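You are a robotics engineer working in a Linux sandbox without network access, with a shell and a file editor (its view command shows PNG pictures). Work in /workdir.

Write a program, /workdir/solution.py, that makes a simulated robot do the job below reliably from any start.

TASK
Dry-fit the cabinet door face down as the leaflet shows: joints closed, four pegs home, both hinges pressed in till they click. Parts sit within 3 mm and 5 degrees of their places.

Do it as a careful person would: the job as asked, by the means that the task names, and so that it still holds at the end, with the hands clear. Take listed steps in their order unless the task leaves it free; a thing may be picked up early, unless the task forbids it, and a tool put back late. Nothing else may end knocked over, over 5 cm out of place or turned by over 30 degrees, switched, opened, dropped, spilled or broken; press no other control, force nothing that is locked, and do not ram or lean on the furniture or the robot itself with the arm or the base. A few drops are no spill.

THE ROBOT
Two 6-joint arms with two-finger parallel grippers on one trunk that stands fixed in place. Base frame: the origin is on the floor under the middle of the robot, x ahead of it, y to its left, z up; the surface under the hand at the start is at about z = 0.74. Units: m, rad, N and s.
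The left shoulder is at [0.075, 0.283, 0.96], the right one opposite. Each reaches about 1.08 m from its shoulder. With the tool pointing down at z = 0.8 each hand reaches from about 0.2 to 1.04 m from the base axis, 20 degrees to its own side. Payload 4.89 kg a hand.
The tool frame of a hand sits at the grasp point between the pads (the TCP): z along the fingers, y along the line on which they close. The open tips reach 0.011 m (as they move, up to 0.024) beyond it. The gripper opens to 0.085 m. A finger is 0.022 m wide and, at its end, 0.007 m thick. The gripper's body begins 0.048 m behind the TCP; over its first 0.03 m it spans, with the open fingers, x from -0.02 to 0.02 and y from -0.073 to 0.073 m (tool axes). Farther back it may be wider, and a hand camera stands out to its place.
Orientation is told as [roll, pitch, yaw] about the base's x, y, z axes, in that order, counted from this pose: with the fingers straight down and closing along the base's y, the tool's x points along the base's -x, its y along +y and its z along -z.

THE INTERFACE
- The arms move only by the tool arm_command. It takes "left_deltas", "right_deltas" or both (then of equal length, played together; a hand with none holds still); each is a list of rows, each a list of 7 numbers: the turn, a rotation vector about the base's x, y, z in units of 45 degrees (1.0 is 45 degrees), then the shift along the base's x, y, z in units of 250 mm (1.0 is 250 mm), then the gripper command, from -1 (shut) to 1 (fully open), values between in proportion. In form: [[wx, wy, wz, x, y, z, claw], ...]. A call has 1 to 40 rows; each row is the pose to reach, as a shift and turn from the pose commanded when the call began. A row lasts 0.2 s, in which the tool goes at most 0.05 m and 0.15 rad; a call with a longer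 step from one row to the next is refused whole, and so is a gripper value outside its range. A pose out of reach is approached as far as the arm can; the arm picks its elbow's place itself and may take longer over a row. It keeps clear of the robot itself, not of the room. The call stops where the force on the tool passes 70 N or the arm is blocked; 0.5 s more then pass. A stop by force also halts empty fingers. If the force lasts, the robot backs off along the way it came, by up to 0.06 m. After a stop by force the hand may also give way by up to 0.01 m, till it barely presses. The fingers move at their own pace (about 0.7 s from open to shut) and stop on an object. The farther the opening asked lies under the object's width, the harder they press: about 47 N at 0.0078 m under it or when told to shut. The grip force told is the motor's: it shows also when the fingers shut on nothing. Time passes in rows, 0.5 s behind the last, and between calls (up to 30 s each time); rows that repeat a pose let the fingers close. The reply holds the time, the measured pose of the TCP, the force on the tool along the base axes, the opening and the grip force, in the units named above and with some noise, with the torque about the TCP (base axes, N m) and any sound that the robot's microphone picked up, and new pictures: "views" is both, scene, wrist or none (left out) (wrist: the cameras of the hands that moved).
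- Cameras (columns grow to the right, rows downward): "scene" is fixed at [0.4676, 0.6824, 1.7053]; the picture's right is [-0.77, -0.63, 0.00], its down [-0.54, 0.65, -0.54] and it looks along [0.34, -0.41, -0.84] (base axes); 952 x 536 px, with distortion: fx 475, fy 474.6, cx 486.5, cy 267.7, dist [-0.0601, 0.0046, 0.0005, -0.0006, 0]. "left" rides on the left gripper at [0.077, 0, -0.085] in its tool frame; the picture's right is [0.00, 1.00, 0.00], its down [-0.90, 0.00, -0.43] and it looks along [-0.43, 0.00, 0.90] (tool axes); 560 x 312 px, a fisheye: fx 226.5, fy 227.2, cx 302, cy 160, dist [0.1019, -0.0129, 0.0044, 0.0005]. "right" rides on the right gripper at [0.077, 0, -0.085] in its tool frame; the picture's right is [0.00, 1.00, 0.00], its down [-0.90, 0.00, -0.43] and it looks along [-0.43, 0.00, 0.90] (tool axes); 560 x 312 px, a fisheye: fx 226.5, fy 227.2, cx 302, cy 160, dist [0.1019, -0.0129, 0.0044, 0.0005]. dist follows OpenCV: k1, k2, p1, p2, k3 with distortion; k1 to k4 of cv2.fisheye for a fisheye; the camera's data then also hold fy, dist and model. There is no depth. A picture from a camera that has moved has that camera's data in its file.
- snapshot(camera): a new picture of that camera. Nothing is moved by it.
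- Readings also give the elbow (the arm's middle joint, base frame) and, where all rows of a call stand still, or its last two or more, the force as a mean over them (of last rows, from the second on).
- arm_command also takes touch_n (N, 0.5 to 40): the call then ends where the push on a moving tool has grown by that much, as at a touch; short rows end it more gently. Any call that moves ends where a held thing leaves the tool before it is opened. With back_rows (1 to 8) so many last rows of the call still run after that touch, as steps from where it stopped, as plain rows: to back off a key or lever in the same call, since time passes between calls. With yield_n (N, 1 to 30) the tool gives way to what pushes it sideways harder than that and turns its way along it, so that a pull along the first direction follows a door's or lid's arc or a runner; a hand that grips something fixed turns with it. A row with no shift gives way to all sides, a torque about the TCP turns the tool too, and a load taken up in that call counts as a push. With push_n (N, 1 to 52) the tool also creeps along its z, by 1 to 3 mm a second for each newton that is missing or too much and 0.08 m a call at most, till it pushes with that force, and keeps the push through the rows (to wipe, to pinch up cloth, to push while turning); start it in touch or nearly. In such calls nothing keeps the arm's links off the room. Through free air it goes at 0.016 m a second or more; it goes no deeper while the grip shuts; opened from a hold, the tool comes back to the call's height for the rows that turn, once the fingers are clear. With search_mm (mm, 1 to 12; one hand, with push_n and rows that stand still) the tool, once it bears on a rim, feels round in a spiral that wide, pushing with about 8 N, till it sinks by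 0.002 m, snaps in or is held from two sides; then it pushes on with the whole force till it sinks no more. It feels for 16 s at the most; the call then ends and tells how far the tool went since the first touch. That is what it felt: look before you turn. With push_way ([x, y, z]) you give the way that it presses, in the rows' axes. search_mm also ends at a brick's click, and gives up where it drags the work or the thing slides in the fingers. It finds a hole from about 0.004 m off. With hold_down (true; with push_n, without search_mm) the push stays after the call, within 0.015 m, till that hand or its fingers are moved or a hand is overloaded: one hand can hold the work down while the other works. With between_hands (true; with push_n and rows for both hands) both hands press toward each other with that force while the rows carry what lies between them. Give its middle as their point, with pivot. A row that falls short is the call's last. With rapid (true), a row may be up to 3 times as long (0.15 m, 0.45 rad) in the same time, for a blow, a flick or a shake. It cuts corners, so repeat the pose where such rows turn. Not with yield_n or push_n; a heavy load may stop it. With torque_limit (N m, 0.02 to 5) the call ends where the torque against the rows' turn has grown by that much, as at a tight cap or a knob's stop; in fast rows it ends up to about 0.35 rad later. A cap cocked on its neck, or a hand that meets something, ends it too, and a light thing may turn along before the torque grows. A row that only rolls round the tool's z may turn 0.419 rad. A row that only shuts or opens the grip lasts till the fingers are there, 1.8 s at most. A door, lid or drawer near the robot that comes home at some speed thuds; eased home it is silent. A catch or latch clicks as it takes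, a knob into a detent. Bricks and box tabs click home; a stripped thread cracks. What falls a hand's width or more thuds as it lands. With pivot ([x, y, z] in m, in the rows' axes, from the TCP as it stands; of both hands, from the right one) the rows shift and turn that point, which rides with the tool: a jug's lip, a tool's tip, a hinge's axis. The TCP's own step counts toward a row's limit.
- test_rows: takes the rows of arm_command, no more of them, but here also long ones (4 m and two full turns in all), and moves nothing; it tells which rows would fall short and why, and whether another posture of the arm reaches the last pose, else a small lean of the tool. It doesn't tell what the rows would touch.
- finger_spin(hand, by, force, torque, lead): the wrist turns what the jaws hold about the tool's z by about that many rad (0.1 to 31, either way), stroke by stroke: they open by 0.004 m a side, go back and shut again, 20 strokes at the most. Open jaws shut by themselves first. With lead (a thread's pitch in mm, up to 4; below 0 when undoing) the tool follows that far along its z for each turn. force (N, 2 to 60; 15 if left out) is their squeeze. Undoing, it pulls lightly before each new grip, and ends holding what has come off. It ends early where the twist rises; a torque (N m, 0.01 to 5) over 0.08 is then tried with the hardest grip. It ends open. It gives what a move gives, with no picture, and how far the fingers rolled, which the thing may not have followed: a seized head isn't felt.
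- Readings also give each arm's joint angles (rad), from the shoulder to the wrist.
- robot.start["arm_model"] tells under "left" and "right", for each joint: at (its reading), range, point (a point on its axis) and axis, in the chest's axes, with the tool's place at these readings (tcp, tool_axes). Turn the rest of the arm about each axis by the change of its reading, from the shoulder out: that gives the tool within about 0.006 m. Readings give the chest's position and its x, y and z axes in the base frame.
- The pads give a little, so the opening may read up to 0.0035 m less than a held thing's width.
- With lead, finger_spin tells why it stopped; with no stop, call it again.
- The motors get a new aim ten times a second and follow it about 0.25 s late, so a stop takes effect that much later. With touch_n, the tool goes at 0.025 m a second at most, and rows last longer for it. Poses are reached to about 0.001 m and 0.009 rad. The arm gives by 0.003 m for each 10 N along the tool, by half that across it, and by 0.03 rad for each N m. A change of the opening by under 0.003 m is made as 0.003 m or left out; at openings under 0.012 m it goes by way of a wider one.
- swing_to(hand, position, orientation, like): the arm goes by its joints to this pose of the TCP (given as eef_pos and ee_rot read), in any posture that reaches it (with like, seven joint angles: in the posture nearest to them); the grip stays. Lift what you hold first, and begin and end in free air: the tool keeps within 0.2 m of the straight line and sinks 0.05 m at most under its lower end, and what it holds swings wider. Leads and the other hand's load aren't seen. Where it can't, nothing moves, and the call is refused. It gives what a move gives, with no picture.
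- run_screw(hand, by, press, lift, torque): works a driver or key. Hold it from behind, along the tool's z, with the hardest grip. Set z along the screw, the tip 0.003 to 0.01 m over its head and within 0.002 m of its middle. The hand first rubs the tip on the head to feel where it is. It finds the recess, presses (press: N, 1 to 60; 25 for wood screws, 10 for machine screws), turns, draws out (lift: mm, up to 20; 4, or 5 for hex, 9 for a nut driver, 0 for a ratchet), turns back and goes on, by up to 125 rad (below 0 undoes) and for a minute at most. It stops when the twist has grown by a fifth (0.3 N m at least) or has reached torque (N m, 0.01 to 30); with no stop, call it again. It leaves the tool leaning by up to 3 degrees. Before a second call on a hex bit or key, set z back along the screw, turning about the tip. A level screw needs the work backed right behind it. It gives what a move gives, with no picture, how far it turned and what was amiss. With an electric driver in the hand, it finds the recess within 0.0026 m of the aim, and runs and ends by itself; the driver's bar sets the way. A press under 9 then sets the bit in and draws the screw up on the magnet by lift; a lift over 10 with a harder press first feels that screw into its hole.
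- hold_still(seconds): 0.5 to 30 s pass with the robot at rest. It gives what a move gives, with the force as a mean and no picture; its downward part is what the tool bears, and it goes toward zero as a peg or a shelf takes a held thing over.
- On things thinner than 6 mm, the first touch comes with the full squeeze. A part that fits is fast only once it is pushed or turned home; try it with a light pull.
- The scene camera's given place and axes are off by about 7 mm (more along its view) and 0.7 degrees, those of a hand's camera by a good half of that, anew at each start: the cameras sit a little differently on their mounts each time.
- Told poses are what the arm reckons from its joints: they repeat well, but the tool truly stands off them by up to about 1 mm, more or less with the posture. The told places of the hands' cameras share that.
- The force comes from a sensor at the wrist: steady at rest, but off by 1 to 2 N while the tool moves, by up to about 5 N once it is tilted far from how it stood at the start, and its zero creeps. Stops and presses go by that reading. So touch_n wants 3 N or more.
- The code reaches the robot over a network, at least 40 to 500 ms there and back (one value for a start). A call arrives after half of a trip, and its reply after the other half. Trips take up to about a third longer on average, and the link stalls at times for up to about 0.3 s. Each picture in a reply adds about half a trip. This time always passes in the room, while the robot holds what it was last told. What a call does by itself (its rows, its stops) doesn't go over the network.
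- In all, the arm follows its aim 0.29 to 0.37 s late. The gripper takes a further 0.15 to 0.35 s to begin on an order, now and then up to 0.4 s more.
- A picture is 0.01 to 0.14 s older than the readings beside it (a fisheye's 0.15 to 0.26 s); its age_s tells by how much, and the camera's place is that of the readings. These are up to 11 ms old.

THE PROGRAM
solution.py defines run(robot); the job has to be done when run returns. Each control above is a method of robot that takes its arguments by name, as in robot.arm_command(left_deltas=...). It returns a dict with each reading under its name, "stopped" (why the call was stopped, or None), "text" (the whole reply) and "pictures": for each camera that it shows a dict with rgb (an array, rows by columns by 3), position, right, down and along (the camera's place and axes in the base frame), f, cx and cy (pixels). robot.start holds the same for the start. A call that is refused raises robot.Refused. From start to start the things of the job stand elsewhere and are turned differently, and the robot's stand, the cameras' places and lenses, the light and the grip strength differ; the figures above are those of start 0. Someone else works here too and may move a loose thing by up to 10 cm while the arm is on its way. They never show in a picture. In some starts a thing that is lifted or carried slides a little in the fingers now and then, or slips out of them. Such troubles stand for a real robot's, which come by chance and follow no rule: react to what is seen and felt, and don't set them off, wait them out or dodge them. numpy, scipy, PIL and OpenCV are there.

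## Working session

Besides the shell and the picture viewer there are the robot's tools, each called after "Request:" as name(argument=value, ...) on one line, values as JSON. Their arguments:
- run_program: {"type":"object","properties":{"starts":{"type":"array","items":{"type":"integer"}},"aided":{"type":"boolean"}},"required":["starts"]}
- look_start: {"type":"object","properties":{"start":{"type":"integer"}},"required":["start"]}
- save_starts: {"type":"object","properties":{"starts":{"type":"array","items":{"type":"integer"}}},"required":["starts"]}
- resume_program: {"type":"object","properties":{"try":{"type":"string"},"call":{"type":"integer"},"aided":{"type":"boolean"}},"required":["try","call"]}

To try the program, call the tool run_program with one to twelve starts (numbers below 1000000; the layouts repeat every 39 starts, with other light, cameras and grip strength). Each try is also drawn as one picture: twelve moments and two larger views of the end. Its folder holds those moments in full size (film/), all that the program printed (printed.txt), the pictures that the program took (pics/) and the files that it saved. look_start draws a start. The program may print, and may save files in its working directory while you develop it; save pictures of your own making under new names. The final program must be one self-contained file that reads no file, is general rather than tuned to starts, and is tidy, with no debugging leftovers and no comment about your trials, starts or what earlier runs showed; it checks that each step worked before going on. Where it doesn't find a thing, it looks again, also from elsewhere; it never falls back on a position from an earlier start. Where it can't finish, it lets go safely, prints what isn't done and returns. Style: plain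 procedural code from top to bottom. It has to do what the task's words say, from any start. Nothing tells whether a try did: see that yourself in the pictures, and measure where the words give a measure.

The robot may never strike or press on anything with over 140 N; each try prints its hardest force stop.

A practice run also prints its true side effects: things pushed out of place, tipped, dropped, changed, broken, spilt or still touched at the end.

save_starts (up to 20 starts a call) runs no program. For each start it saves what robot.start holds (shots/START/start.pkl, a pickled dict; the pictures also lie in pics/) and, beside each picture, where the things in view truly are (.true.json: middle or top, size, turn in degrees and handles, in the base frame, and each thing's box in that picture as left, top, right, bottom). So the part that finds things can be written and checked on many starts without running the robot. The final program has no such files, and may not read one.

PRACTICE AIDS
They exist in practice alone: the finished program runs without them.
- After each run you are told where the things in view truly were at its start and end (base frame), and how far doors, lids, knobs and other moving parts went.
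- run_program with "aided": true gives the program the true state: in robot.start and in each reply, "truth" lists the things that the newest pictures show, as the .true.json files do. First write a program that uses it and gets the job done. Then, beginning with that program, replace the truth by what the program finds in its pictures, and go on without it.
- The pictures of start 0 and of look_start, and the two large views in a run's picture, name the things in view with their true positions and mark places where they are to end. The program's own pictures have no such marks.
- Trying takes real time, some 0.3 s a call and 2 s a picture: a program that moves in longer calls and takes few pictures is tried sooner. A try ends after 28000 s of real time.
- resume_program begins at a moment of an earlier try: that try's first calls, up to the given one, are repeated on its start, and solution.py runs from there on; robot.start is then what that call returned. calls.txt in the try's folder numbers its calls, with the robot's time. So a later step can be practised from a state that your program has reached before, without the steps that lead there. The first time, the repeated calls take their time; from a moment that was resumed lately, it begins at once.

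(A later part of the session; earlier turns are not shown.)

```bash
cd /workdir; ls; wc -l src/* dev/*; cat build.py; cat src/a_base.py src/c_room.py src/d_motion.py
```

```text
build.py
dev
pics
runs
shots
solution.py
src
start0
   112 src/a_base.py
   386 src/b_vision.py
    84 src/c_room.py
   127 src/d_motion.py
    93 src/e_plan.py
   159 src/f_find.py
   127 src/g_handle.py
   236 src/h_steps.py
    28 src/z_run.py
    85 dev/collect.py
    13 dev/crop.py
    32 dev/dbg.py
    51 dev/explib.py
    21 dev/geo1.py
    29 dev/geo2.py
    22 dev/geo3.py
    56 dev/mock.py
    12 dev/mont.py
    20 dev/mos.py
    54 dev/motion0.py
    34 dev/plot_layouts.py
    19 dev/t_cal.py
    28 dev/t_common.py
    19 dev/t_fing.py
    34 dev/t_fl.py
    27 dev/t_id.py
    29 dev/t_pad.py
    25 dev/t_pad2.py
    19 dev/t_peg.py
    11 dev/t_spot.py
    12 dev/t_x.py
    89 dev/vis0.py
  2093 total
"""python3 build.py [final | CHECKPOINT.pkl]"""
import glob,sys,base64,os
src="".join(open(f).read() for f in sorted(glob.glob('/workdir/src/[a-z]_*.py')))
arg=sys.argv[1] if len(sys.argv)>1 else ''
if arg=='final':
    src="".join(l for l in src.splitlines(True) if not l.rstrip().endswith('# DBG'))
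else:
    src+=open('/workdir/dev/dbg.py').read()+"RESUME = %r\nMAX_TROUBLES = %s\n"%(base64.b64encode(open(arg,'rb').read()) if arg else None,os.environ.get('MT',3))
open('/workdir/solution.py','w').write(src);compile(src,'s','exec');print(len(src.splitlines()),'lines')
"""Dry-fit the beadboard cabinet door: rails, planks, plain stile, pegs, hinges."""
import cv2
import numpy as np
from scipy.spatial.transform import Rotation

X, Y, Z = np.eye(3)
DEG = np.pi / 180
TABLE = 0.74
BOARD = TABLE + 0.009
SIDE = {"left": 1, "right": -1}

# A wooden part's frame lies in the middle of its top face, y along it, the grooved or
# mortised side towards -x. A peg's lies in its middle, z along it. A hinge's lies in its
# middle, z up the arm, x towards the narrow side of the flange.
WOOD = {"hinge stile": (0.150, 0.150, 0.019),  # half length without and with tenons, thickness
        "plain stile": (0.150, 0.150, 0.019),
        "rail": (0.076, 0.104, 0.019),
        "plank": (0.099, 0.107, 0.012)}
COUNT = {"hinge stile": 1, "plain stile": 1, "rail": 2, "plank": 3, "hinge": 2, "peg": 4}
FLANGE = [(-0.0185, -0.030), (-0.0045, -0.031), (0.0185, -0.0155),
          (0.0185, 0.0155), (-0.0045, 0.031), (-0.0185, 0.030)]
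BOXES = {"hinge stile": [((-0.025, -0.15, -0.019), (0.025, 0.15, 0))],
         "plain stile": [((-0.025, -0.15, -0.019), (0.025, 0.15, 0))],
         "rail": [((-0.025, -0.076, -0.019), (0.025, 0.076, 0)),
                  ((-0.015, -0.104, -0.0125), (0.015, 0.104, -0.0065))],
         "plank": [((-0.025, -0.107, -0.012), (0.025, 0.107, 0))],
         "hinge": [((-0.016, -0.016, -0.039), (0.016, 0.016, -0.027)),
                   ((-0.0185, -0.03, -0.027), (0, 0.03, -0.025)),
                   ((0, -0.02, -0.027), (0.0185, 0.02, -0.025)),
                   ((-0.003, -0.009, -0.025), (0.01, 0.009, 0.039))],
         "peg": [((-0.004, -0.004, -0.02), (0.004, 0.004, 0.02))]}

state = {}     # the robot, what its hands were last told, and the place of the door
readings = {}  # the robot's newest readings
parts = []     # the parts found: kind, pose, and whether they are placed in the door


class Trouble(Exception):
    """A step did not go as it should."""


# ---------------------------------------------------------------- geometry

def turn(vector):
    return Rotation.from_rotvec(vector).as_matrix()


def turn_vector(R):
    return Rotation.from_matrix(R).as_rotvec()


def unit(v):
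    return v / (np.linalg.norm(v, axis=-1, keepdims=True) + 1e-12)


def wrap(angle):
    return (angle + np.pi) % (2 * np.pi) - np.pi


def frame(position=(0, 0, 0), yaw=0.0, pitch=0.0, roll=0.0):
    T = np.eye(4)
    T[:3, :3] = Rotation.from_euler("xyz", [roll, pitch, yaw]).as_matrix()
    T[:3, 3] = position
    return T


def inverse(T):
    return np.linalg.inv(T)


def apply(T, points):
    return np.asarray(points) @ T[:3, :3].T + T[:3, 3]


def apply_all(poses, points):
    return points @ poses[..., :3, :3].swapaxes(-1, -2) + poses[..., None, :3, 3]


def dot(a, b):
    return (a * b).sum(-1)


def shifted(T, by):
    return frame(by) @ T


def yaw_of(T):
    return np.arctan2(-T[0, 1], T[1, 1])


def lean_of(T):
    return np.arccos(np.clip(T[2, 2], -1, 1))


def flat(T, z):
    return frame([T[0, 3], T[1, 3], z], yaw_of(T))



def lattice(low, high, gap):
    lines = [np.linspace(a, b, int((b - a) / gap) + 2) for a, b in zip(low, high)]
    return np.stack(np.meshgrid(*lines), -1).reshape(-1, len(low))


def body(kind):
    return np.vstack([lattice(low, high, 0.026) for low, high in BOXES[kind]])


def inside(part, points, margin):
    q = apply(inverse(part["pose"]), points)
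    return np.any([((q > np.subtract(low, margin)) & (q < np.add(high, margin))).all(-1)
                   for low, high in BOXES[part["kind"]]], axis=0)


# ---------------------------------------------------------------- reach and free room

DOWN = np.diag([-1.0, 1, -1, 1])  # the tool's axes when it points straight down
CORNER, SHAPE = np.array([0.45, -0.7]), (400, 825)
LEVELS = TABLE + np.r_[np.arange(0, 0.1, 0.004), np.arange(0.1, 0.31, 0.015)]


def backed(T, by):
    return T @ frame([0, 0, -by])


def posture(hand, tools):
    """For poses of the tool: the arm's stretch and heading, the last joint's angle, and
    points along the underside of the wrist's housing."""
    x, z = tools[..., :3, 0], tools[..., :3, 2]
    wrist = tools[..., :3, 3] - 0.242 * z
    out = wrist - [0.06, 0.42 * SIDE[hand], 0.96]
    swerve = np.arcsin(np.minimum(1, 0.134 / np.hypot(out[..., 0], out[..., 1])))
    heading = np.arctan2(out[..., 1], out[..., 0]) + SIDE[hand] * swerve
    across = np.stack([-np.sin(heading), np.cos(heading), 0 * heading], -1)
    link = unit(np.cross(z, across))
    arm = out - 0.1 * link
    stretch = np.sqrt(dot(arm, arm) - dot(arm, across) ** 2)
    roll = np.arctan2(dot(np.cross(link, x), z), -dot(x, link))
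    housing = [wrist - 0.1 * link - 0.06 * Z + SIDE[hand] * s * across for s in (-0.05, 0, 0.05, 0.1, 0.15, 0.2)]
    return stretch, heading, roll, np.stack(housing, -2)


def hand_points(opening):
    """Points on the fingers, the camera and the wrist, in the tool's frame."""
    inner, tip = opening / 2, fingertip(max(0, opening - 0.012))
    fingers = [(0.011, inner, tip), (0.011, inner + 0.008, tip), (0.011, inner + 0.012, tip - 0.018),
               (0.011, inner + 0.017, tip - 0.036), (0.019, inner + 0.032, tip - 0.044), (0.02, 0.07, -0.06)]
    points = [(s * x, t * y, z) for x, y, z in fingers for s in (-1, 0, 1) for t in (-1, 1)]
    points += [(x, y, z) for x in (0.06, 0.095) for y in (-0.025, 0, 0.025) for z in (-0.078, -0.12)]
    for radius, z in ((0.042, -0.08), (0.048, -0.13), (0.062, -0.19), (0.066, -0.25)):
        points += [(radius * np.cos(a), radius * np.sin(a), z) for a in np.arange(12) * 30 * DEG]
    return np.array(points)


def floor(points):
    """The height of the board or the table under the points."""
    x, y, _ = np.moveaxis(apply(inverse(state["place"]), points), -1, 0)
    table = np.where((x > -0.33) & (abs(y) < 0.6), TABLE, 0)
    return np.where((x > -0.3) & (x < 0.05) & (abs(y) < 0.44), BOARD, table)


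def fixtures():
    """The fence, the leaflet that leans back behind it, and the pegs' holder, as posed boxes."""
    fence = (0.025, -0.156, -0.02), (0.045, 0.156, -0.005)
    steps = [((0.064 + 0.008 * k, -0.212, -0.03), (0.27, 0.212, -0.012 + 0.0165 * k)) for k in range(17)]
    holder = (-0.018, -0.022, -0.02), (0.018, 0.022, -0.005)
    return ([(state["place"], fence)] + [(state["leaflet"], box) for box in steps]
            + [(T, holder) for T in state["holder"]])


def room_map(without=None, more=()):
    """For each level and cell, the distance across to the nearest thing that stands higher."""
    boxes = [(part["pose"], box) for part in parts if part is not without for box in BOXES[part["kind"]]]
    solids = [apply(T, lattice(*box, 1)) for T, box in boxes + fixtures() + list(more)]
    top = np.zeros(SHAPE, np.float32)
    for corners in sorted(solids, key=lambda c: c[:, 2].max()):
        cells = np.rint((corners[:, :2] - CORNER) / CELL).astype(np.int32)
        cv2.fillConvexPoly(top, cv2.convexHull(cells[:, ::-1].copy()), corners[:, 2].max())
    return CELL * np.array([cv2.distanceTransform(np.uint8(top < z), cv2.DIST_L2, 3) for z in LEVELS])


def clearance(room, points):
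    """The least distance of each set of points from the things in the room."""
    cell = np.clip(np.rint((points[..., :2] - CORNER) / CELL).astype(int), 0, np.subtract(SHAPE, 1))
    level = np.maximum(0, np.searchsorted(LEVELS, points[..., 2]) - 1)
    return room[level, cell[..., 0], cell[..., 1]].min(-1)


def strain(hand, tools, room, points):
    """How awkward poses of the tool are: 0 if free and easy, infinite if blocked or out of reach."""
    stretch, _, roll, housing = posture(hand, tools)
    points = np.concatenate([apply_all(tools, points), housing], -2)
    gap = clearance(room, points)
    above = ((points[..., 2] - floor(points)).min(-1) > 0.0005) & (tools[..., 2, 2] < -0.55)
    cost = (np.maximum(0, 0.014 - gap) / 0.006) ** 2 + (np.maximum(0, stretch - 0.76) / 0.035) ** 2
    return np.where((gap > 0) & above & (stretch < 0.803) & (abs(roll) < 2.85), cost, np.inf)


# ---------------------------------------------------------------- moving the arms

def tool(hand):
    return frame(readings[hand + "_eef_pos"], *readings[hand + "_ee_rot"][::-1]) @ DOWN


def force(hand):
    return np.array(readings[hand + "_contact_force"])


def miss(hand, goal):
    """How far the tool is from a pose, a turn counted on a lever of 0.1 m."""
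    off = inverse(goal) @ tool(hand)
    return max(np.linalg.norm(off[:3, 3]), 0.1 * np.linalg.norm(turn_vector(off[:3, :3])))


def between(hand, start, goal, step=0.045):
    """Poses from start to goal; the tool turns about the vertical the way that the wrist allows."""
    ends = []
    for T in (start, goal):
        lean = unit(np.cross(-Z, T[:3, 2])) * np.arccos(np.clip(-T[2, 2], -1, 1))
        x, heading = -turn(-lean) @ T[:3, 0], posture(hand, T)[1]
        ends.append(np.r_[T[:3, 3], lean[:2], heading + wrap(np.arctan2(x[1], x[0]) - heading)])
    way = ends[1] - ends[0]
    count = int(max(np.linalg.norm(way[:3]) / step, np.linalg.norm(way[3:]) / 0.13)) + 1
    poses = []
    for s in np.linspace(*ends, count + 1)[1:]:
        poses.append(frame(s[:3], s[5]) @ DOWN)
        poses[-1][:3, :3] = turn([s[3], s[4], 0]) @ poses[-1][:3, :3]
    return poses


def follow(hand, poses, **options):
    """Lead the tool through the poses. Tells whether it was stopped on the way."""
    start, claw = tool(hand), 2 * state[hand] / 0.085 - 1
    while poses:
        turns = [turn_vector(T[:3, :3] @ start[:3, :3].T) for T in poses[:40]]
        count = next((i for i, t in enumerate(turns) if np.linalg.norm(t) > 2.5), len(turns))
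        rows = [[*t / (45 * DEG), *(T[:3, 3] - start[:3, 3]) / 0.25, claw] for t, T in zip(turns[:count], poses)]
        reply = state["robot"].arm_command(**{hand + "_deltas": rows}, **options)
        readings.update(reply)
        state["sounds"] += str(reply.get("heard", ""))
        trace(hand, reply, len(rows), options)  # DBG
        if reply["stopped"]:
            return True
        start, poses = poses[count - 1], poses[count:]
    return False


def move(hand, goal, step=0.045, **options):
    return follow(hand, between(hand, tool(hand), goal, step) + [goal], **options)


def nudge(hand, shift, step=0.045, **options):
    return move(hand, shifted(tool(hand), shift), step, **options)


def move_exactly(hand, goal):
    for _ in range(3):
        if miss(hand, goal) > 0.00025:
            move(hand, goal)


def grip(hand, opening):
    state[hand] = opening
    follow(hand, [tool(hand)] * 2)
    return readings[hand + "_width"]


def fly(hand, goal):
    """Rise above everything on the table and go straight to a pose up there."""
    start = tool(hand)
    up = shifted(start, max(0, 0.98 - start[2, 3]) * Z)
    if follow(hand, between(hand, start, up) + between(hand, up, goal) + [goal] * 2):
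        raise Trouble("the %s hand was stopped on its way" % hand)


def park(hand):
    fly(hand, frame([0.52, 0.55 * SIDE[hand], 1.06]) @ DOWN)


def use(hand):
    """Get the other hand out of the way."""
    if state["working"] not in (hand, None):
        park(state["working"])
    state["working"] = hand


def travel(hand, goal, load=None):
    """Bring the tool to a pose in free air by the lowest way that keeps clear of everything."""
    use(hand)
    start, room = tool(hand), room_map(load)
    points = hand_points(max(state[hand], readings[hand + "_width"]))
    if load:
        points = np.vstack([points, apply(inverse(load["grasp"]), body(load["kind"]))])
    routes = []
    for lift in (0, 0.02, 0.045, 0.08, 0.14):
        for pull in (0, 0.07, 0.16):
            height = min(max(start[2, 3], goal[2, 3]), 0.86) + lift
            ups = [shifted(T, max(0, height - T[2, 3]) * Z) for T in (start, goal)]
            stops = [start, ups[0], shifted(ups[0], -pull * X), shifted(ups[1], -pull * X), ups[1], goal]
            legs = [(a, b) for a, b in zip(stops, stops[1:]) if not np.allclose(a, b)] or [(goal, goal)]
            path = np.array([start] + [T for a, b in legs for T in between(hand, a, b, 0.015)])
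            stretch, _, roll, housing = posture(hand, path)
            swept = np.concatenate([apply_all(path, points), housing], -2)
            across = swept[path[:, 2, 3] > height - 0.001] - 0.008 * Z
            gap = clearance(room, across).min() if across[..., 2].min() > BOARD else 0
            cost = 200 * max(0, 0.015 - gap) + 2 * (clearance(room, swept).min() <= 0) + 3 * lift + pull
            routes.append((cost + 100 * max(0, stretch.max() - 0.805) + 5 * (abs(roll).max() > 3), legs))
        if min(cost for cost, _ in routes) < 3 * lift + 0.1:
            break
    cost, legs = min(routes, key=lambda route: route[0])
    if cost > 0.7: log("awkward travel", hand, start[:3, 3], goal[:3, 3], round(cost, 2))  # DBG
    if follow(hand, [T for a, b in legs for T in between(hand, a, b)] + [goal] * 2):
        raise Trouble("the %s hand was stopped on its way" % hand)
    if miss(hand, goal) > 0.004:
        move(hand, goal)
    if miss(hand, goal) > 0.004:
        raise Trouble("the %s hand did not get where it was sent" % hand)


def picture(hand):
    shot = state["robot"].snapshot(camera=hand)["pictures"][hand]
    keep(hand, shot)  # DBG
    return make_view(hand, shot, tool(hand), readings[hand + "_width"])
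```

```bash
cd /workdir; cat src/b_vision.py src/e_plan.py
```

```text
# ---------------------------------------------------------------- cameras

mounts = {}  # for each hand, its camera's true pose as seen from the TCP in the camera's told axes


def camera(view):
    return view["told"] @ mounts[view["hand"]]


def bend(view, angle):
    k, a = view["dist"], angle * angle
    return angle * (1 + a * (k[0] + a * (k[1] + a * (k[2] + a * k[3]))))


def project(view, points):
    q = apply(inverse(camera(view)), points)
    off = np.hypot(q[..., 0], q[..., 1]) + 1e-12
    scale = bend(view, np.minimum(np.arctan2(off, q[..., 2]), 1.6)) / off
    return q[..., :2] * scale[..., None] * view["focus"] + view["centre"]


def rays(view, pixels):
    q = (pixels - view["centre"]) / view["focus"]
    off = np.linalg.norm(q, axis=-1, keepdims=True) + 1e-12
    angles = np.linspace(0, 1.6, 800)
    angle = np.interp(off, bend(view, angles), angles)
    return np.concatenate([q / off * np.sin(angle), np.cos(angle)], -1) @ camera(view)[:3, :3].T


def sample(image, pixels, how=cv2.INTER_LINEAR):
    pixels = pixels.astype(np.float32)
    return cv2.remap(image, pixels[..., 0], pixels[..., 1], how)


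def fingertip(opening):
    """How far the fingertips stand out beyond the TCP."""
    return np.sqrt(0.0575 ** 2 - (opening / 2 - 0.0055) ** 2) - 0.033


def make_view(hand, picture, tool, opening):
    """A picture with its camera, and for each pixel how far it is from fingers and rim."""
    told = tool.copy()
    axes = np.array([picture["right"], picture["down"], picture["along"]]).T
    told[:3, :3] = Rotation.from_matrix(axes).as_matrix()
    mounts.setdefault(hand, frame(apply(inverse(told), picture["position"])))
    view = {"hand": hand, "told": told, "tool": tool, "dist": picture["dist"],
            "focus": np.array([picture["f"], picture["fy"]]),
            "centre": np.array([picture["cx"], picture["cy"]]),
            "image": cv2.GaussianBlur(picture["rgb"].astype(np.float32), (0, 0), 0.6)}
    free = np.zeros(view["image"].shape[:2], np.uint8)
    cv2.circle(free, tuple(int(c) for c in view["centre"]), 278, 1, -1)
    free[:1], free[:, -1:], free[-10:] = 0, 0, 0
    inner, tip = opening / 2, fingertip(opening)
    pad = [(0.011, inner, tip), (0.011, inner + 0.008, tip),
           (0.011, inner, tip - 0.04), (0.011, inner + 0.017, tip - 0.04)]
    links = [(0.018, inner - 0.004, tip - 0.038), (0.018, inner + 0.032, tip - 0.044),
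             (0.02, 0.003, -0.07), (0.02, 0.064, -0.07)]
    for side in (-1, 1):
        for shape in (pad, links):
            corners = [(sx * x, side * y, z) for x, y, z in shape for sx in (-1, 1)]
            hull = cv2.convexHull(project(view, apply(tool, corners)).astype(np.int32))
            cv2.fillConvexPoly(free, hull, 0)
    view["room"] = cv2.distanceTransform(free, cv2.DIST_L2, 3)
    return view


def greyness(rgb, wood):
    """Blue in excess of what wood of the given colour has; steel stands out in it."""
    return rgb[..., 2] - rgb[..., 0] * wood[..., 2] / (wood[..., 0] + 1)


# ---------------------------------------------------------------- outlines of the parts
# A row holds a point of an edge, the normal of its face, and the way out of that face.

def edge(a, b, normal, count):
    a, b = np.array(a, float), np.array(b, float)
    steps = (np.arange(count)[:, None] + 1) / (count + 1)
    tail = np.r_[normal, np.cross(unit(b - a), normal)]
    return np.hstack([a + steps * (b - a), np.tile(tail, (count, 1))])


def ring(corners, normal, counts):
    """The edges of a face whose corners run anticlockwise about its normal."""
    ends = zip(corners, np.roll(corners, -1, axis=0), counts)
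    return np.vstack([edge(a, b, normal, n) for a, b, n in ends])


def oblong(x0, x1, y0, y1, z, counts):
    return ring([(x0, y0, z), (x1, y0, z), (x1, y1, z), (x0, y1, z)], Z, counts)


def hole(x, y, z, radius, count):
    angle = np.arange(count) * 2 * np.pi / count
    out = np.c_[np.cos(angle), np.sin(angle), 0 * angle]
    return np.hstack([[x, y, z] + radius * out, np.tile(Z, (count, 1)), -out])


def make_outlines():
    stile = [oblong(-0.025, 0.025, -0.15, 0.15, 0, (12, 28, 12, 28))]
    stile += [hole(-0.013, s * 0.125, 0, 0.0038, 10) for s in (-1, 1)]
    bores = [hole(0.0025, s * 0.07, 0, 0.0173, 20) for s in (-1, 1)]
    bores += [hole(-0.007, y, 0, 0.0038, 6) for y in (-0.0925, -0.0475, 0.0475, 0.0925)]
    rail = [oblong(-0.025, 0.025, -0.076, 0.076, 0, (12, 24, 12, 24))]
    rail += [oblong(-0.015, 0.015, 0.078, 0.104, -0.0065, (0, 4, 0, 4)),
             oblong(-0.015, 0.015, -0.104, -0.078, -0.0065, (0, 4, 0, 4))]
    rail += [hole(0, s * 0.088, -0.0065, 0.0042, 8) for s in (-1, 1)]
    plank = [oblong(-0.025, 0.025, -0.099, 0.099, 0, (16, 24, 16, 24))]
    back = [(0.0095, -0.009, -0.018), (0.0095, 0.009, -0.018),
            (0.0095, 0.009, 0.039), (0.0095, -0.009, 0.039)]
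    hinge = [ring(back, X, (4, 16, 8, 16)),
             ring([(x, y, -0.025) for x, y in FLANGE], Z, (5, 10, 4, 10, 5, 16)),
             oblong(-0.0025, 0.0095, -0.0087, 0.0087, 0.039, (4, 4, 4, 4))]
    pads = []  # of the open hand, in the tool's frame
    for s in (-1, 1):
        a, b, c, d = [(0.0097, s * 0.049, 0.009), (0.0097, s * 0.042, 0.009),
                      (-0.0095, s * 0.042, 0.009), (-0.0095, s * 0.042, -0.028)]
        for start, end, normal in ((b, a, X), (c, b, -s * Y), (d, c, -s * Y)):
            pads.append(edge(*(start, end)[::-s], normal, 8))
    return {"hinge stile": np.vstack(stile + bores), "plain stile": np.vstack(stile), "pads": np.vstack(pads),
            "rail": np.vstack(rail), "plank": np.vstack(plank), "hinge": np.vstack(hinge)}


OUTLINES = make_outlines()


def peg_outline(eye):
    """A peg's two flanks and two ends as they stand out for an eye in the peg's frame."""
    front = unit(eye * [1, 1, 0])
    side = np.cross(Z, front)
    rows = [edge(s * (0.004 * side - 0.019 * Z), s * (0.004 * side + 0.019 * Z), front, 10) for s in (-1, 1)]
    for end in (-1, 1):
        away = front * (-1 if eye[2] * end > 0.02 else 1)
        for angle in np.linspace(-0.8, 0.8, 6):
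            out = away * np.cos(angle) + side * np.sin(angle)
            rows.append([np.r_[0.0036 * out + end * 0.0196 * Z, unit(out + end * Z * (away @ front)), unit(out - end * Z * (away @ front))]])
    return np.vstack(rows)


def outline(part, view):
    """The points of a part's outline that the view shows, their edges' ways and their ways out."""
    T = view["tool"] if part["kind"] == "pads" else part["pose"]
    eye = apply(inverse(T), camera(view)[:3, 3])
    rows = peg_outline(eye) if part["kind"] == "peg" else OUTLINES[part["kind"]]
    shown = (unit(eye - rows[:, :3]) * rows[:, 3:6]).sum(1) > 0.25
    if part["kind"] == "hinge":  # only steel that faces upwards looks grey
        shown &= rows[:, 3:6] @ T[2, :3] > 0.7
    if part["kind"] != "pads":
        shown &= sample(view["room"], project(view, apply(T, rows[:, :3]))[None])[0] > 4
    for other in parts if part.get("placed") and part["kind"] in WOOD else []:
        if other is not part and other["placed"]:  # joints hide edges
            shown &= ~inside(other, apply(T, rows[:, :3]), 0.002 if other["kind"] in WOOD else 0.005)
    normal, out = rows[shown, 3:6] @ T[:3, :3].T, rows[shown, 6:] @ T[:3, :3].T
    return apply(T, rows[shown, :3]), np.cross(normal, out), out


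# ---------------------------------------------------------------- fitting outlines to pictures

def find_edges(part, view, reach):
    """For each point of the outline in view, the nearest clear edge within reach (pixels)."""
    point, along, out = outline(part, view)
    if not len(point):
        return None
    pixel = project(view, point)
    tangent = unit(project(view, point + 1e-4 * along) - pixel)
    across = tangent[:, ::-1] * [1, -1]
    across *= np.sign(((project(view, point + 1e-4 * out) - pixel) * across).sum(1))[:, None]
    steps = np.arange(-reach - 1, reach + 1.01, 0.25)
    line = pixel[:, None] + steps[:, None] * across[:, None]
    profile = np.mean([sample(view["image"], line + k * tangent[:, None], cv2.INTER_CUBIC)
                       for k in (-1, 0, 1)], axis=0)
    drop = (profile[:, :-4] - profile[:, 4:]) / (profile.mean((1, 2))[:, None, None] + 25)
    if part["kind"] == "hinge":
        around = sample(view["image"], (pixel + 7 * across)[None])[0]
        slope = 2.5 * greyness(drop, np.median(around, axis=0))
    else:
        expected = (drop.sum(2) > 0) == (part["kind"] in WOOD)  # wood is light, pegs and pads are dark
        slope = np.linalg.norm(drop, axis=2) * np.where(expected, 1, 0.5)
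    steps = steps[2:-2]
    peaks = (slope[:, 1:-1] >= slope[:, 2:]) & (slope[:, 1:-1] > slope[:, :-2])
    merit = peaks * slope[:, 1:-1] * np.exp(-0.5 * (steps[1:-1] / (0.6 * reach)) ** 2)
    row, best = np.arange(len(point)), merit.argmax(1) + 1
    before, peak, after = (slope[row, best + k] for k in (-1, 0, 1))
    offset = steps[best] + 0.25 * np.clip((after - before) / (4 * peak - 2 * before - 2 * after + 1e-9), -1, 1)
    found = pixel + offset[:, None] * across
    plane = unit(np.cross(rays(view, found - tangent), rays(view, found + tangent)))
    return point, plane, np.clip(peak / 0.1, 0, 1) * (merit.max(1) > 0.015), offset


def agreement(part, views):
    """The share of a part's outline that the views confirm, and the number of points judged."""
    found = [f for f in (find_edges(part, view, 3) for view in views) if f]
    good = np.concatenate([[0]] + [f[2] * (abs(f[3]) < 1.2) for f in found])
    return good.mean(), len(good) - 1


def fit(group, views, reaches=(5, 3, 2, 1.5), give=0.0003, calibrate=False):
    """Move the parts till their outlines lie on the edges seen. Their height and lean stay
    within about give (m); with calibrate the mount of the views' camera is fitted as well."""
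    first = [part["pose"].copy() for part in group]
    size = 6 * len(group) + 6
    stiff = 1 / np.array([0.02, 0.02, give, 12 * give, 12 * give, 0.3]) ** 2
    for reach in np.repeat(reaches, 2):
        H, g = np.zeros((size, size)), np.zeros(size)
        for i, part in enumerate(group):
            T, own = part["pose"], np.arange(6 * i, 6 * i + 6)
            H[own, own] += 1e16 if part["kind"] == "pads" else stiff
            g[own] += stiff * np.r_[T[:3, 3] - first[i][:3, 3], turn_vector(T[:3, :3] @ first[i][:3, :3].T)]
            for view in views:
                found = find_edges(part, view, reach)
                if not found:
                    continue
                point, plane, strength, offset = found
                C = camera(view)
                ray = point - C[:3, 3]
                pull = plane * view["focus"][0] / np.linalg.norm(ray, axis=1)[:, None]
                J = np.hstack([pull, np.cross(point - T[:3, 3], pull),
                               -pull @ C[:3, :3], -np.cross(ray, pull) @ C[:3, :3]])
                weight = strength / (1 + (offset / (0.3 * reach)) ** 2)
                index = np.r_[own, size - 6:size]
                H[np.ix_(index, index)] += J.T @ (J * weight[:, None])
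                g[index] += J.T @ (weight * (pull * ray).sum(1))
        H[-6:, -6:] += np.eye(6) * (1e4 if calibrate else 1e16)
        step = -np.linalg.solve(H, g).reshape(-1, 6)
        for part, s in zip(group, step):
            part["pose"] = shifted(part["pose"], s[:3])
            part["pose"][:3, :3] = turn(s[3:]) @ part["pose"][:3, :3]
        if calibrate:
            mounts[views[0]["hand"]] = mounts[views[0]["hand"]] @ frame(step[-1, :3], *step[-1, :2:-1])


# ---------------------------------------------------------------- finding parts from above

CELL = 0.002
REST = {kind: [frame([0, 0, WOOD[kind][2]])] for kind in WOOD}  # how parts lie on a level top
REST["hinge"] = [frame([0, 0, 0.012], 0, -104 * DEG), frame([0, 0, 0.039])]
REST["peg"] = [frame([0, 0, 0.02])]


def mosaic(views, low, high, level):
    """The views laid onto a level: rows along x, columns along y."""
    x, y = np.meshgrid(*(np.arange(a, b, CELL) for a, b in zip(low, high)), indexing="ij")
    points = np.dstack([x, y, np.full_like(x, level)])
    total = 0
    for view in views:
        pixels = project(view, points)
        far = np.linalg.norm(points - camera(view)[:3, 3], axis=2)
        weight = np.clip(sample(view["room"], pixels) / 15 - 0.4, 0, 1) ** 2 * (0.35 / far) ** 12
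        total = total + np.dstack([sample(view["image"], pixels), np.ones_like(x)]) * weight[..., None]
    total = total + 1e-5 * cv2.GaussianBlur(total, (0, 0), 8) + 1e-9 * total.mean((0, 1)) + 1e-20  # fills what is unseen
    return (total[..., :3] / total[..., 3:]).astype(np.float32)


def patch(image, x, y, half_x, half_y):
    """At each cell, the mean over an oblong that lies at (x, y) from it."""
    size = (2 * round(half_y / CELL) + 1, 2 * round(half_x / CELL) + 1)
    return np.roll(cv2.blur(image, size), (-round(x / CELL), -round(y / CELL)), (0, 1))


def likeness(kind, light, grey):
    """How much each cell looks like the middle of an unturned part of this kind."""
    if kind in WOOD:
        half = WOOD[kind][0]
        drops = [patch(light, s * 0.02, t * half / 2, 0.002, half / 2 - 0.004)
                 - patch(light, s * 0.03, t * half / 2, 0.002, half / 2 - 0.004)
                 for s in (-1, 1) for t in (-1, 1)]
        for t in (-1, 1):
            if kind == "rail":
                drops.append(patch(light, 0, t * 0.096, 0.01, 0.004) - patch(light, 0, t * 0.112, 0.01, 0.002))
                drops += [patch(light, s * 0.02, t * 0.07, 0.002, 0.002)
                          - patch(light, s * 0.022, t * 0.086, 0.002, 0.006) for s in (-1, 1)]
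            else:
                drops.append(patch(light, 0, t * (half - 0.006), 0.018, 0.002)
                             - patch(light, 0, t * (half + 0.008), 0.018, 0.004))
            if kind == "hinge stile":
                drops.append(patch(light, 0, t * 0.03, 0.014, 0.01) - patch(light, 0.002, t * 0.07, 0.01, 0.01))
    elif kind == "standing hinge":
        drops = [patch(grey, -0.011, s * 0.02, 0.004, 0.004) - patch(grey, x, s * y, 0.002, 0.004)
                 for s in (-1, 1) for x, y in ((-0.026, 0.02), (-0.011, 0.04), (0.016, 0.03))]
        drops.append(patch(grey, 0.006, 0, 0.008, 0.012) - patch(grey, -0.026, 0, 0.002, 0.02))
    else:
        arm = [patch(grey, x, 0, 0.01, 0.004) - patch(grey, x, s * 0.016, 0.01, 0.002)
               for x in (-0.028, -0.004) for s in (-1, 1)]
        drops = arm + [patch(grey, -0.03, 0, 0.004, 0.004) - patch(grey, -0.05, 0, 0.004, 0.006),
                       patch(grey, 0.03, 0, 0.004, 0.012) - patch(grey, 0.052, 0, 0.002, 0.012)]
        drops += [patch(grey, 0.028, s * 0.014, 0.004, 0.004) - patch(grey, -0.01, s * 0.02, 0.01, 0.004) for s in (-1, 1)]
    drops = np.tanh(np.array(drops) / 0.2)
    return 0.7 * drops.mean(0) + 0.3 * drops.min(0)


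def summits(score, yaw, low):
    """The places (x, y, yaw) where a score peaks, best first."""
    i, j = np.nonzero((score == cv2.dilate(score, np.ones((15, 15)))) & (score > 0.2))
    return np.c_[low[0] + i * CELL, low[1] + j * CELL, yaw[i, j]][np.argsort(-score[i, j])]


def spot(kinds, views, low, high):
    """For each kind, the likeliest places in an area."""
    rgb = mosaic(views, low, high, BOARD + 0.016) + 8
    light = np.log(rgb.mean(2))
    blue = np.log(rgb[..., 2] / rgb[..., 0])
    rows, columns = light.shape
    side = int(np.hypot(rows, columns)) + 2
    best = {kind: np.full((2, rows, columns), -1.0) for kind in kinds}
    for degrees in range(0, 180, 3):
        M = cv2.getRotationMatrix2D((columns / 2, rows / 2), -degrees, 1)
        M[:, 2] += (side - columns) / 2, (side - rows) / 2
        turned = [cv2.warpAffine(image, M, (side, side), borderMode=cv2.BORDER_REPLICATE) for image in (light, blue)]
        for kind in kinds:
            for flip in (1,) if kind in WOOD else (1, -1):
                score = likeness(kind, *(image[::flip, ::flip] for image in turned))[::flip, ::flip]
                score = cv2.warpAffine(score, M, (columns, rows), flags=cv2.WARP_INVERSE_MAP)
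                best[kind][1][score > best[kind][0]] = (degrees + 90 - 90 * flip) * DEG
                best[kind][0] = np.maximum(best[kind][0], score)
    return {kind: summits(score, yaw, low) for kind, (score, yaw) in best.items()}


def spot_pegs(views, low, high):
    """Places that look dark at all the heights of a standing peg."""
    darkness = []
    for level in (0.02, 0.028, 0.036):
        green = np.log(mosaic(views, low, high, BOARD + level)[..., 1] + 8)
        darkness.append(patch(green, 0, 0, 0.012, 0.012) - patch(green, 0, 0, 0.002, 0.002))
    return summits(2 * np.min(darkness, axis=0), 0 * green, low)


def guesses(shape, x, y, yaw):
    """Poses that a part spotted at this place may have."""
    if shape in WOOD:
        top = BOARD + WOOD[shape][2]
        leans = [(0, 0), (12, 0), (-12, 0), (0, 4), (0, -4)]
        flips = (0, np.pi) if "stile" in shape else (0,)
        return [frame([x, y, top], yaw + flip, a * DEG, b * DEG) for a, b in leans for flip in flips]
    if shape == "peg":
        return [frame([x, y, BOARD + 0.02])]
    if shape == "standing hinge":
        return [frame([x, y, BOARD + 0.039], yaw + a * DEG) for a in (0, -20, 20, 180)]
    return [frame([x, y, BOARD + z], yaw, -a * DEG) for z, a in ((0.012, 104), (0.007, 96), (0.008, 112))]


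def nearest_views(views, point, count):
    usable = [v for v in views if sample(v["room"], project(v, point[None])[None])[0, 0] > 15]
    return sorted(usable, key=lambda v: np.linalg.norm(camera(v)[:3, 3] - point))[:count]


def settle(part, views):
    """Take a part as lying level or standing upright on the board if it nearly does."""
    T = part["pose"]
    z = BOARD + REST[part["kind"]][-1][2, 3]
    if part["kind"] == "plank" and part.get("placed"):
        z = BOARD + 0.0185
    if lean_of(T) < (2 if part["kind"] in WOOD else 8) * DEG and abs(T[2, 3] - z) < 0.003:
        part["pose"] = flat(T, z)
        fit([part], views, (3, 2, 1.5), give=1e-5)


def recognise(kind, poses, views):
    """The best fit of a part that begins at one of the poses, with its agreement."""
    best = {"kind": kind, "placed": False, "score": 0}
    for pose in poses:
        part = dict(best, pose=pose)
        near = nearest_views(views, pose[:3, 3], 4)
        fit([part], near, (5, 3), give=0.001)
        fit([part], near, (3, 2, 1.5), give=0.0003 if kind == "peg" else 0.01)
        part["score"] = agreement(part, near)[0]
        if part["score"] > best["score"]:
            best = part
    return best


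def groove_evidence(rail, views):
    """Above zero where the views show the dark groove on the side that the rail's pose says."""
    votes = [0]
    for view in views:
        eye = apply(inverse(rail["pose"]), camera(view)[:3, 3])
        side = np.sign(eye[0])
        y, z = np.meshgrid(np.linspace(-0.06, 0.06, 25), np.linspace(-0.003, -0.016, 14))
        pixels = project(view, apply(rail["pose"], np.dstack([0 * y + side * 0.025, y, z])))
        seen = (sample(view["room"], pixels) > 3).all(0)
        if abs(eye[0]) > 0.05 and seen.sum() > 8:
            light = np.log(sample(view["image"], pixels, cv2.INTER_CUBIC)[:, seen].mean((1, 2)) + 8)
            dip = min(light[:4].max(), light[-4:].max()) - light[4:10].min()
            along = unit(pixels[0, -1] - pixels[0, 0])
            size = abs((pixels[0, 12] - pixels[-1, 12]) @ [along[1], -along[0]])
            votes.append(-side * min(dip - 0.06, 0.2) * np.clip(size - 4, 0, 3))
    return sum(votes)


# ---------------------------------------------------------------- choosing grasps and ways

THICKNESS = dict.fromkeys(WOOD, 0.05) | {"hinge": 0.018, "peg": 0.008}  # between the pads
HALF_TURN = frame(yaw=np.pi)


def opening_for(kind):
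    return THICKNESS[kind] + 0.013


def pinch(kind, x, lowest, pitch):
    """The tool, closing along y, with its fingertips at x and their lower corner at a height."""
    T = frame([x, 0, lowest + 0.011 * abs(np.sin(pitch))], 0, pitch) @ DOWN
    return backed(T, fingertip(THICKNESS[kind]))


def make_grasps(kind):
    """The poses of the tool on a part of this kind, and what speaks against each."""
    if kind in WOOD:
        depths = ((0.0098, 0), (0.0075, 0.7)) if kind == "plank" else ((0.015, 0), (0.012, 0.5))
        options = [(frame(yaw=90 * DEG) @ pinch(kind, x, -depth, pitch * DEG), cost + abs(x) * 30 + abs(pitch) / 30)
                   for x in (0, -0.02, 0.02, -0.04, 0.04) for pitch in (0, -20, 20) for depth, cost in depths]
    elif kind == "hinge":
        lying = ((-52, 0.003), (-20, 0.006), (0, 0.007), (0, 0.011), (15, 0.007), (30, 0.006))
        options = [(inverse(REST[kind][0]) @ pinch(kind, -0.003 - 0.00027 * pitch, lowest, pitch * DEG),
                    abs(pitch) / 100 + 100 * max(0, lowest - 0.007)) for pitch, lowest in lying]
        options += [(pinch(kind, 0.004 - 0.012 * np.sin(pitch * DEG), -0.02, pitch * DEG), cost)
                    for pitch, cost in ((-25, 0), (-33, 0.4), (-40, 1), (25, 0.3))]
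    else:
        options = [(pinch(kind, -0.009 * np.sin(pitch * DEG), 0.005, pitch * DEG), (pitch / 25) ** 2)
                   for pitch in (0, -10, -20, -28, -35, -42)]
    options += [(T @ HALF_TURN, cost) for T, cost in options]
    return np.array([T for T, _ in options]), np.array([cost for _, cost in options])


GRASPS = {kind: make_grasps(kind) for kind in COUNT}


def likes(kind, pose):
    """The poses in which a part looks and fits the same as in this one."""
    count = {"plank": 2, "peg": 24}.get(kind, 1)
    return [pose @ frame(yaw=2 * np.pi * k / count) for k in range(count)]


def grasp_costs(kind, poses, room):
    """The cost of taking or leaving a part, for each of its poses, each hand and each grasp."""
    grasps, costs = GRASPS[kind]
    tools, points = np.array(poses)[:, None] @ grasps, hand_points(opening_for(kind))
    stages = (tools, backed(tools, 0.03), backed(tools, 0.09), shifted(tools, 0.04 * Z))
    return costs + np.stack([np.max([strain(hand, T, room, points) for T in stages], axis=0)
                             + 0.3 * posture(hand, tools)[0] for hand in SIDE], axis=1)


def free_spots(kind, room):
    """Poses in which a part would lie level and clear of the rest, and the cost of each."""
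    spots = lattice((-0.28, -0.56, 0), (0.02, 0.56, 0), 0.017)[::2]
    spots = apply(state["place"], spots)
    spots[:, 2] = floor(spots)
    turns = np.array([frame(yaw=a * DEG) @ rest for a in range(0, 360, 30) for rest in REST[kind]])
    poses = np.array([frame(spot) for spot in spots])[:, None] @ turns
    points = apply_all(poses, body(kind))
    level = np.all([floor(points + by) == spots[:, 2, None, None]
                    for by in lattice((-0.004, -0.004, 0), (0.004, 0.004, 0), 1)[::2]], axis=(0, -1))
    gap = clearance(room, points)
    usable = np.argwhere(level & (gap > 0.016))
    chosen = tuple(np.random.default_rng(0).permutation(usable)[:500].T)
    return poses[chosen], (np.maximum(0, 0.04 - gap[chosen]) / 0.02) ** 2


def plan(part, targets, extra=0, relays=True):
    """The cheapest way to bring a part to one of the targets, directly or with stops on free
    spots. Gives the cost, and of the first leg the hand, the grasp, where the part is taken,
    where it is left, and whether that is the target."""
    kind, room = part["kind"], room_map(part)
    sources = likes(kind, part["pose"])
    taking = grasp_costs(kind, sources, room)
    distance = np.linalg.norm(np.array(targets)[:, :3, 3] - part["pose"][:3, 3], axis=1)
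    leaving = grasp_costs(kind, targets, room) + (extra + distance)[:, None, None]
    ends = list(targets)
    if relays and (taking.min(0) + leaving.min(0)).min() > 3:
        spots, cost = free_spots(kind, room)
        stopping = grasp_costs(kind, spots, room)
        onward = (stopping + leaving.min(0)).min((1, 2)) + cost + 1.5
        twice = (stopping + (stopping + onward[:, None, None]).min(0)).min((1, 2)) + cost + 1.5
        leaving = np.vstack([leaving, stopping + np.minimum(onward, twice)[:, None, None]])
        ends += list(spots)
    total = taking.min(0) + leaving.min(0)
    h, g = np.unravel_index(total.argmin(), total.shape)
    end = leaving[:, h, g].argmin()
    return {"cost": total[h, g], "hand": list(SIDE)[h], "grasp": GRASPS[kind][0][g],
            "from": sources[taking[:, h, g].argmin()], "to": ends[end], "last": end < len(targets)}
```

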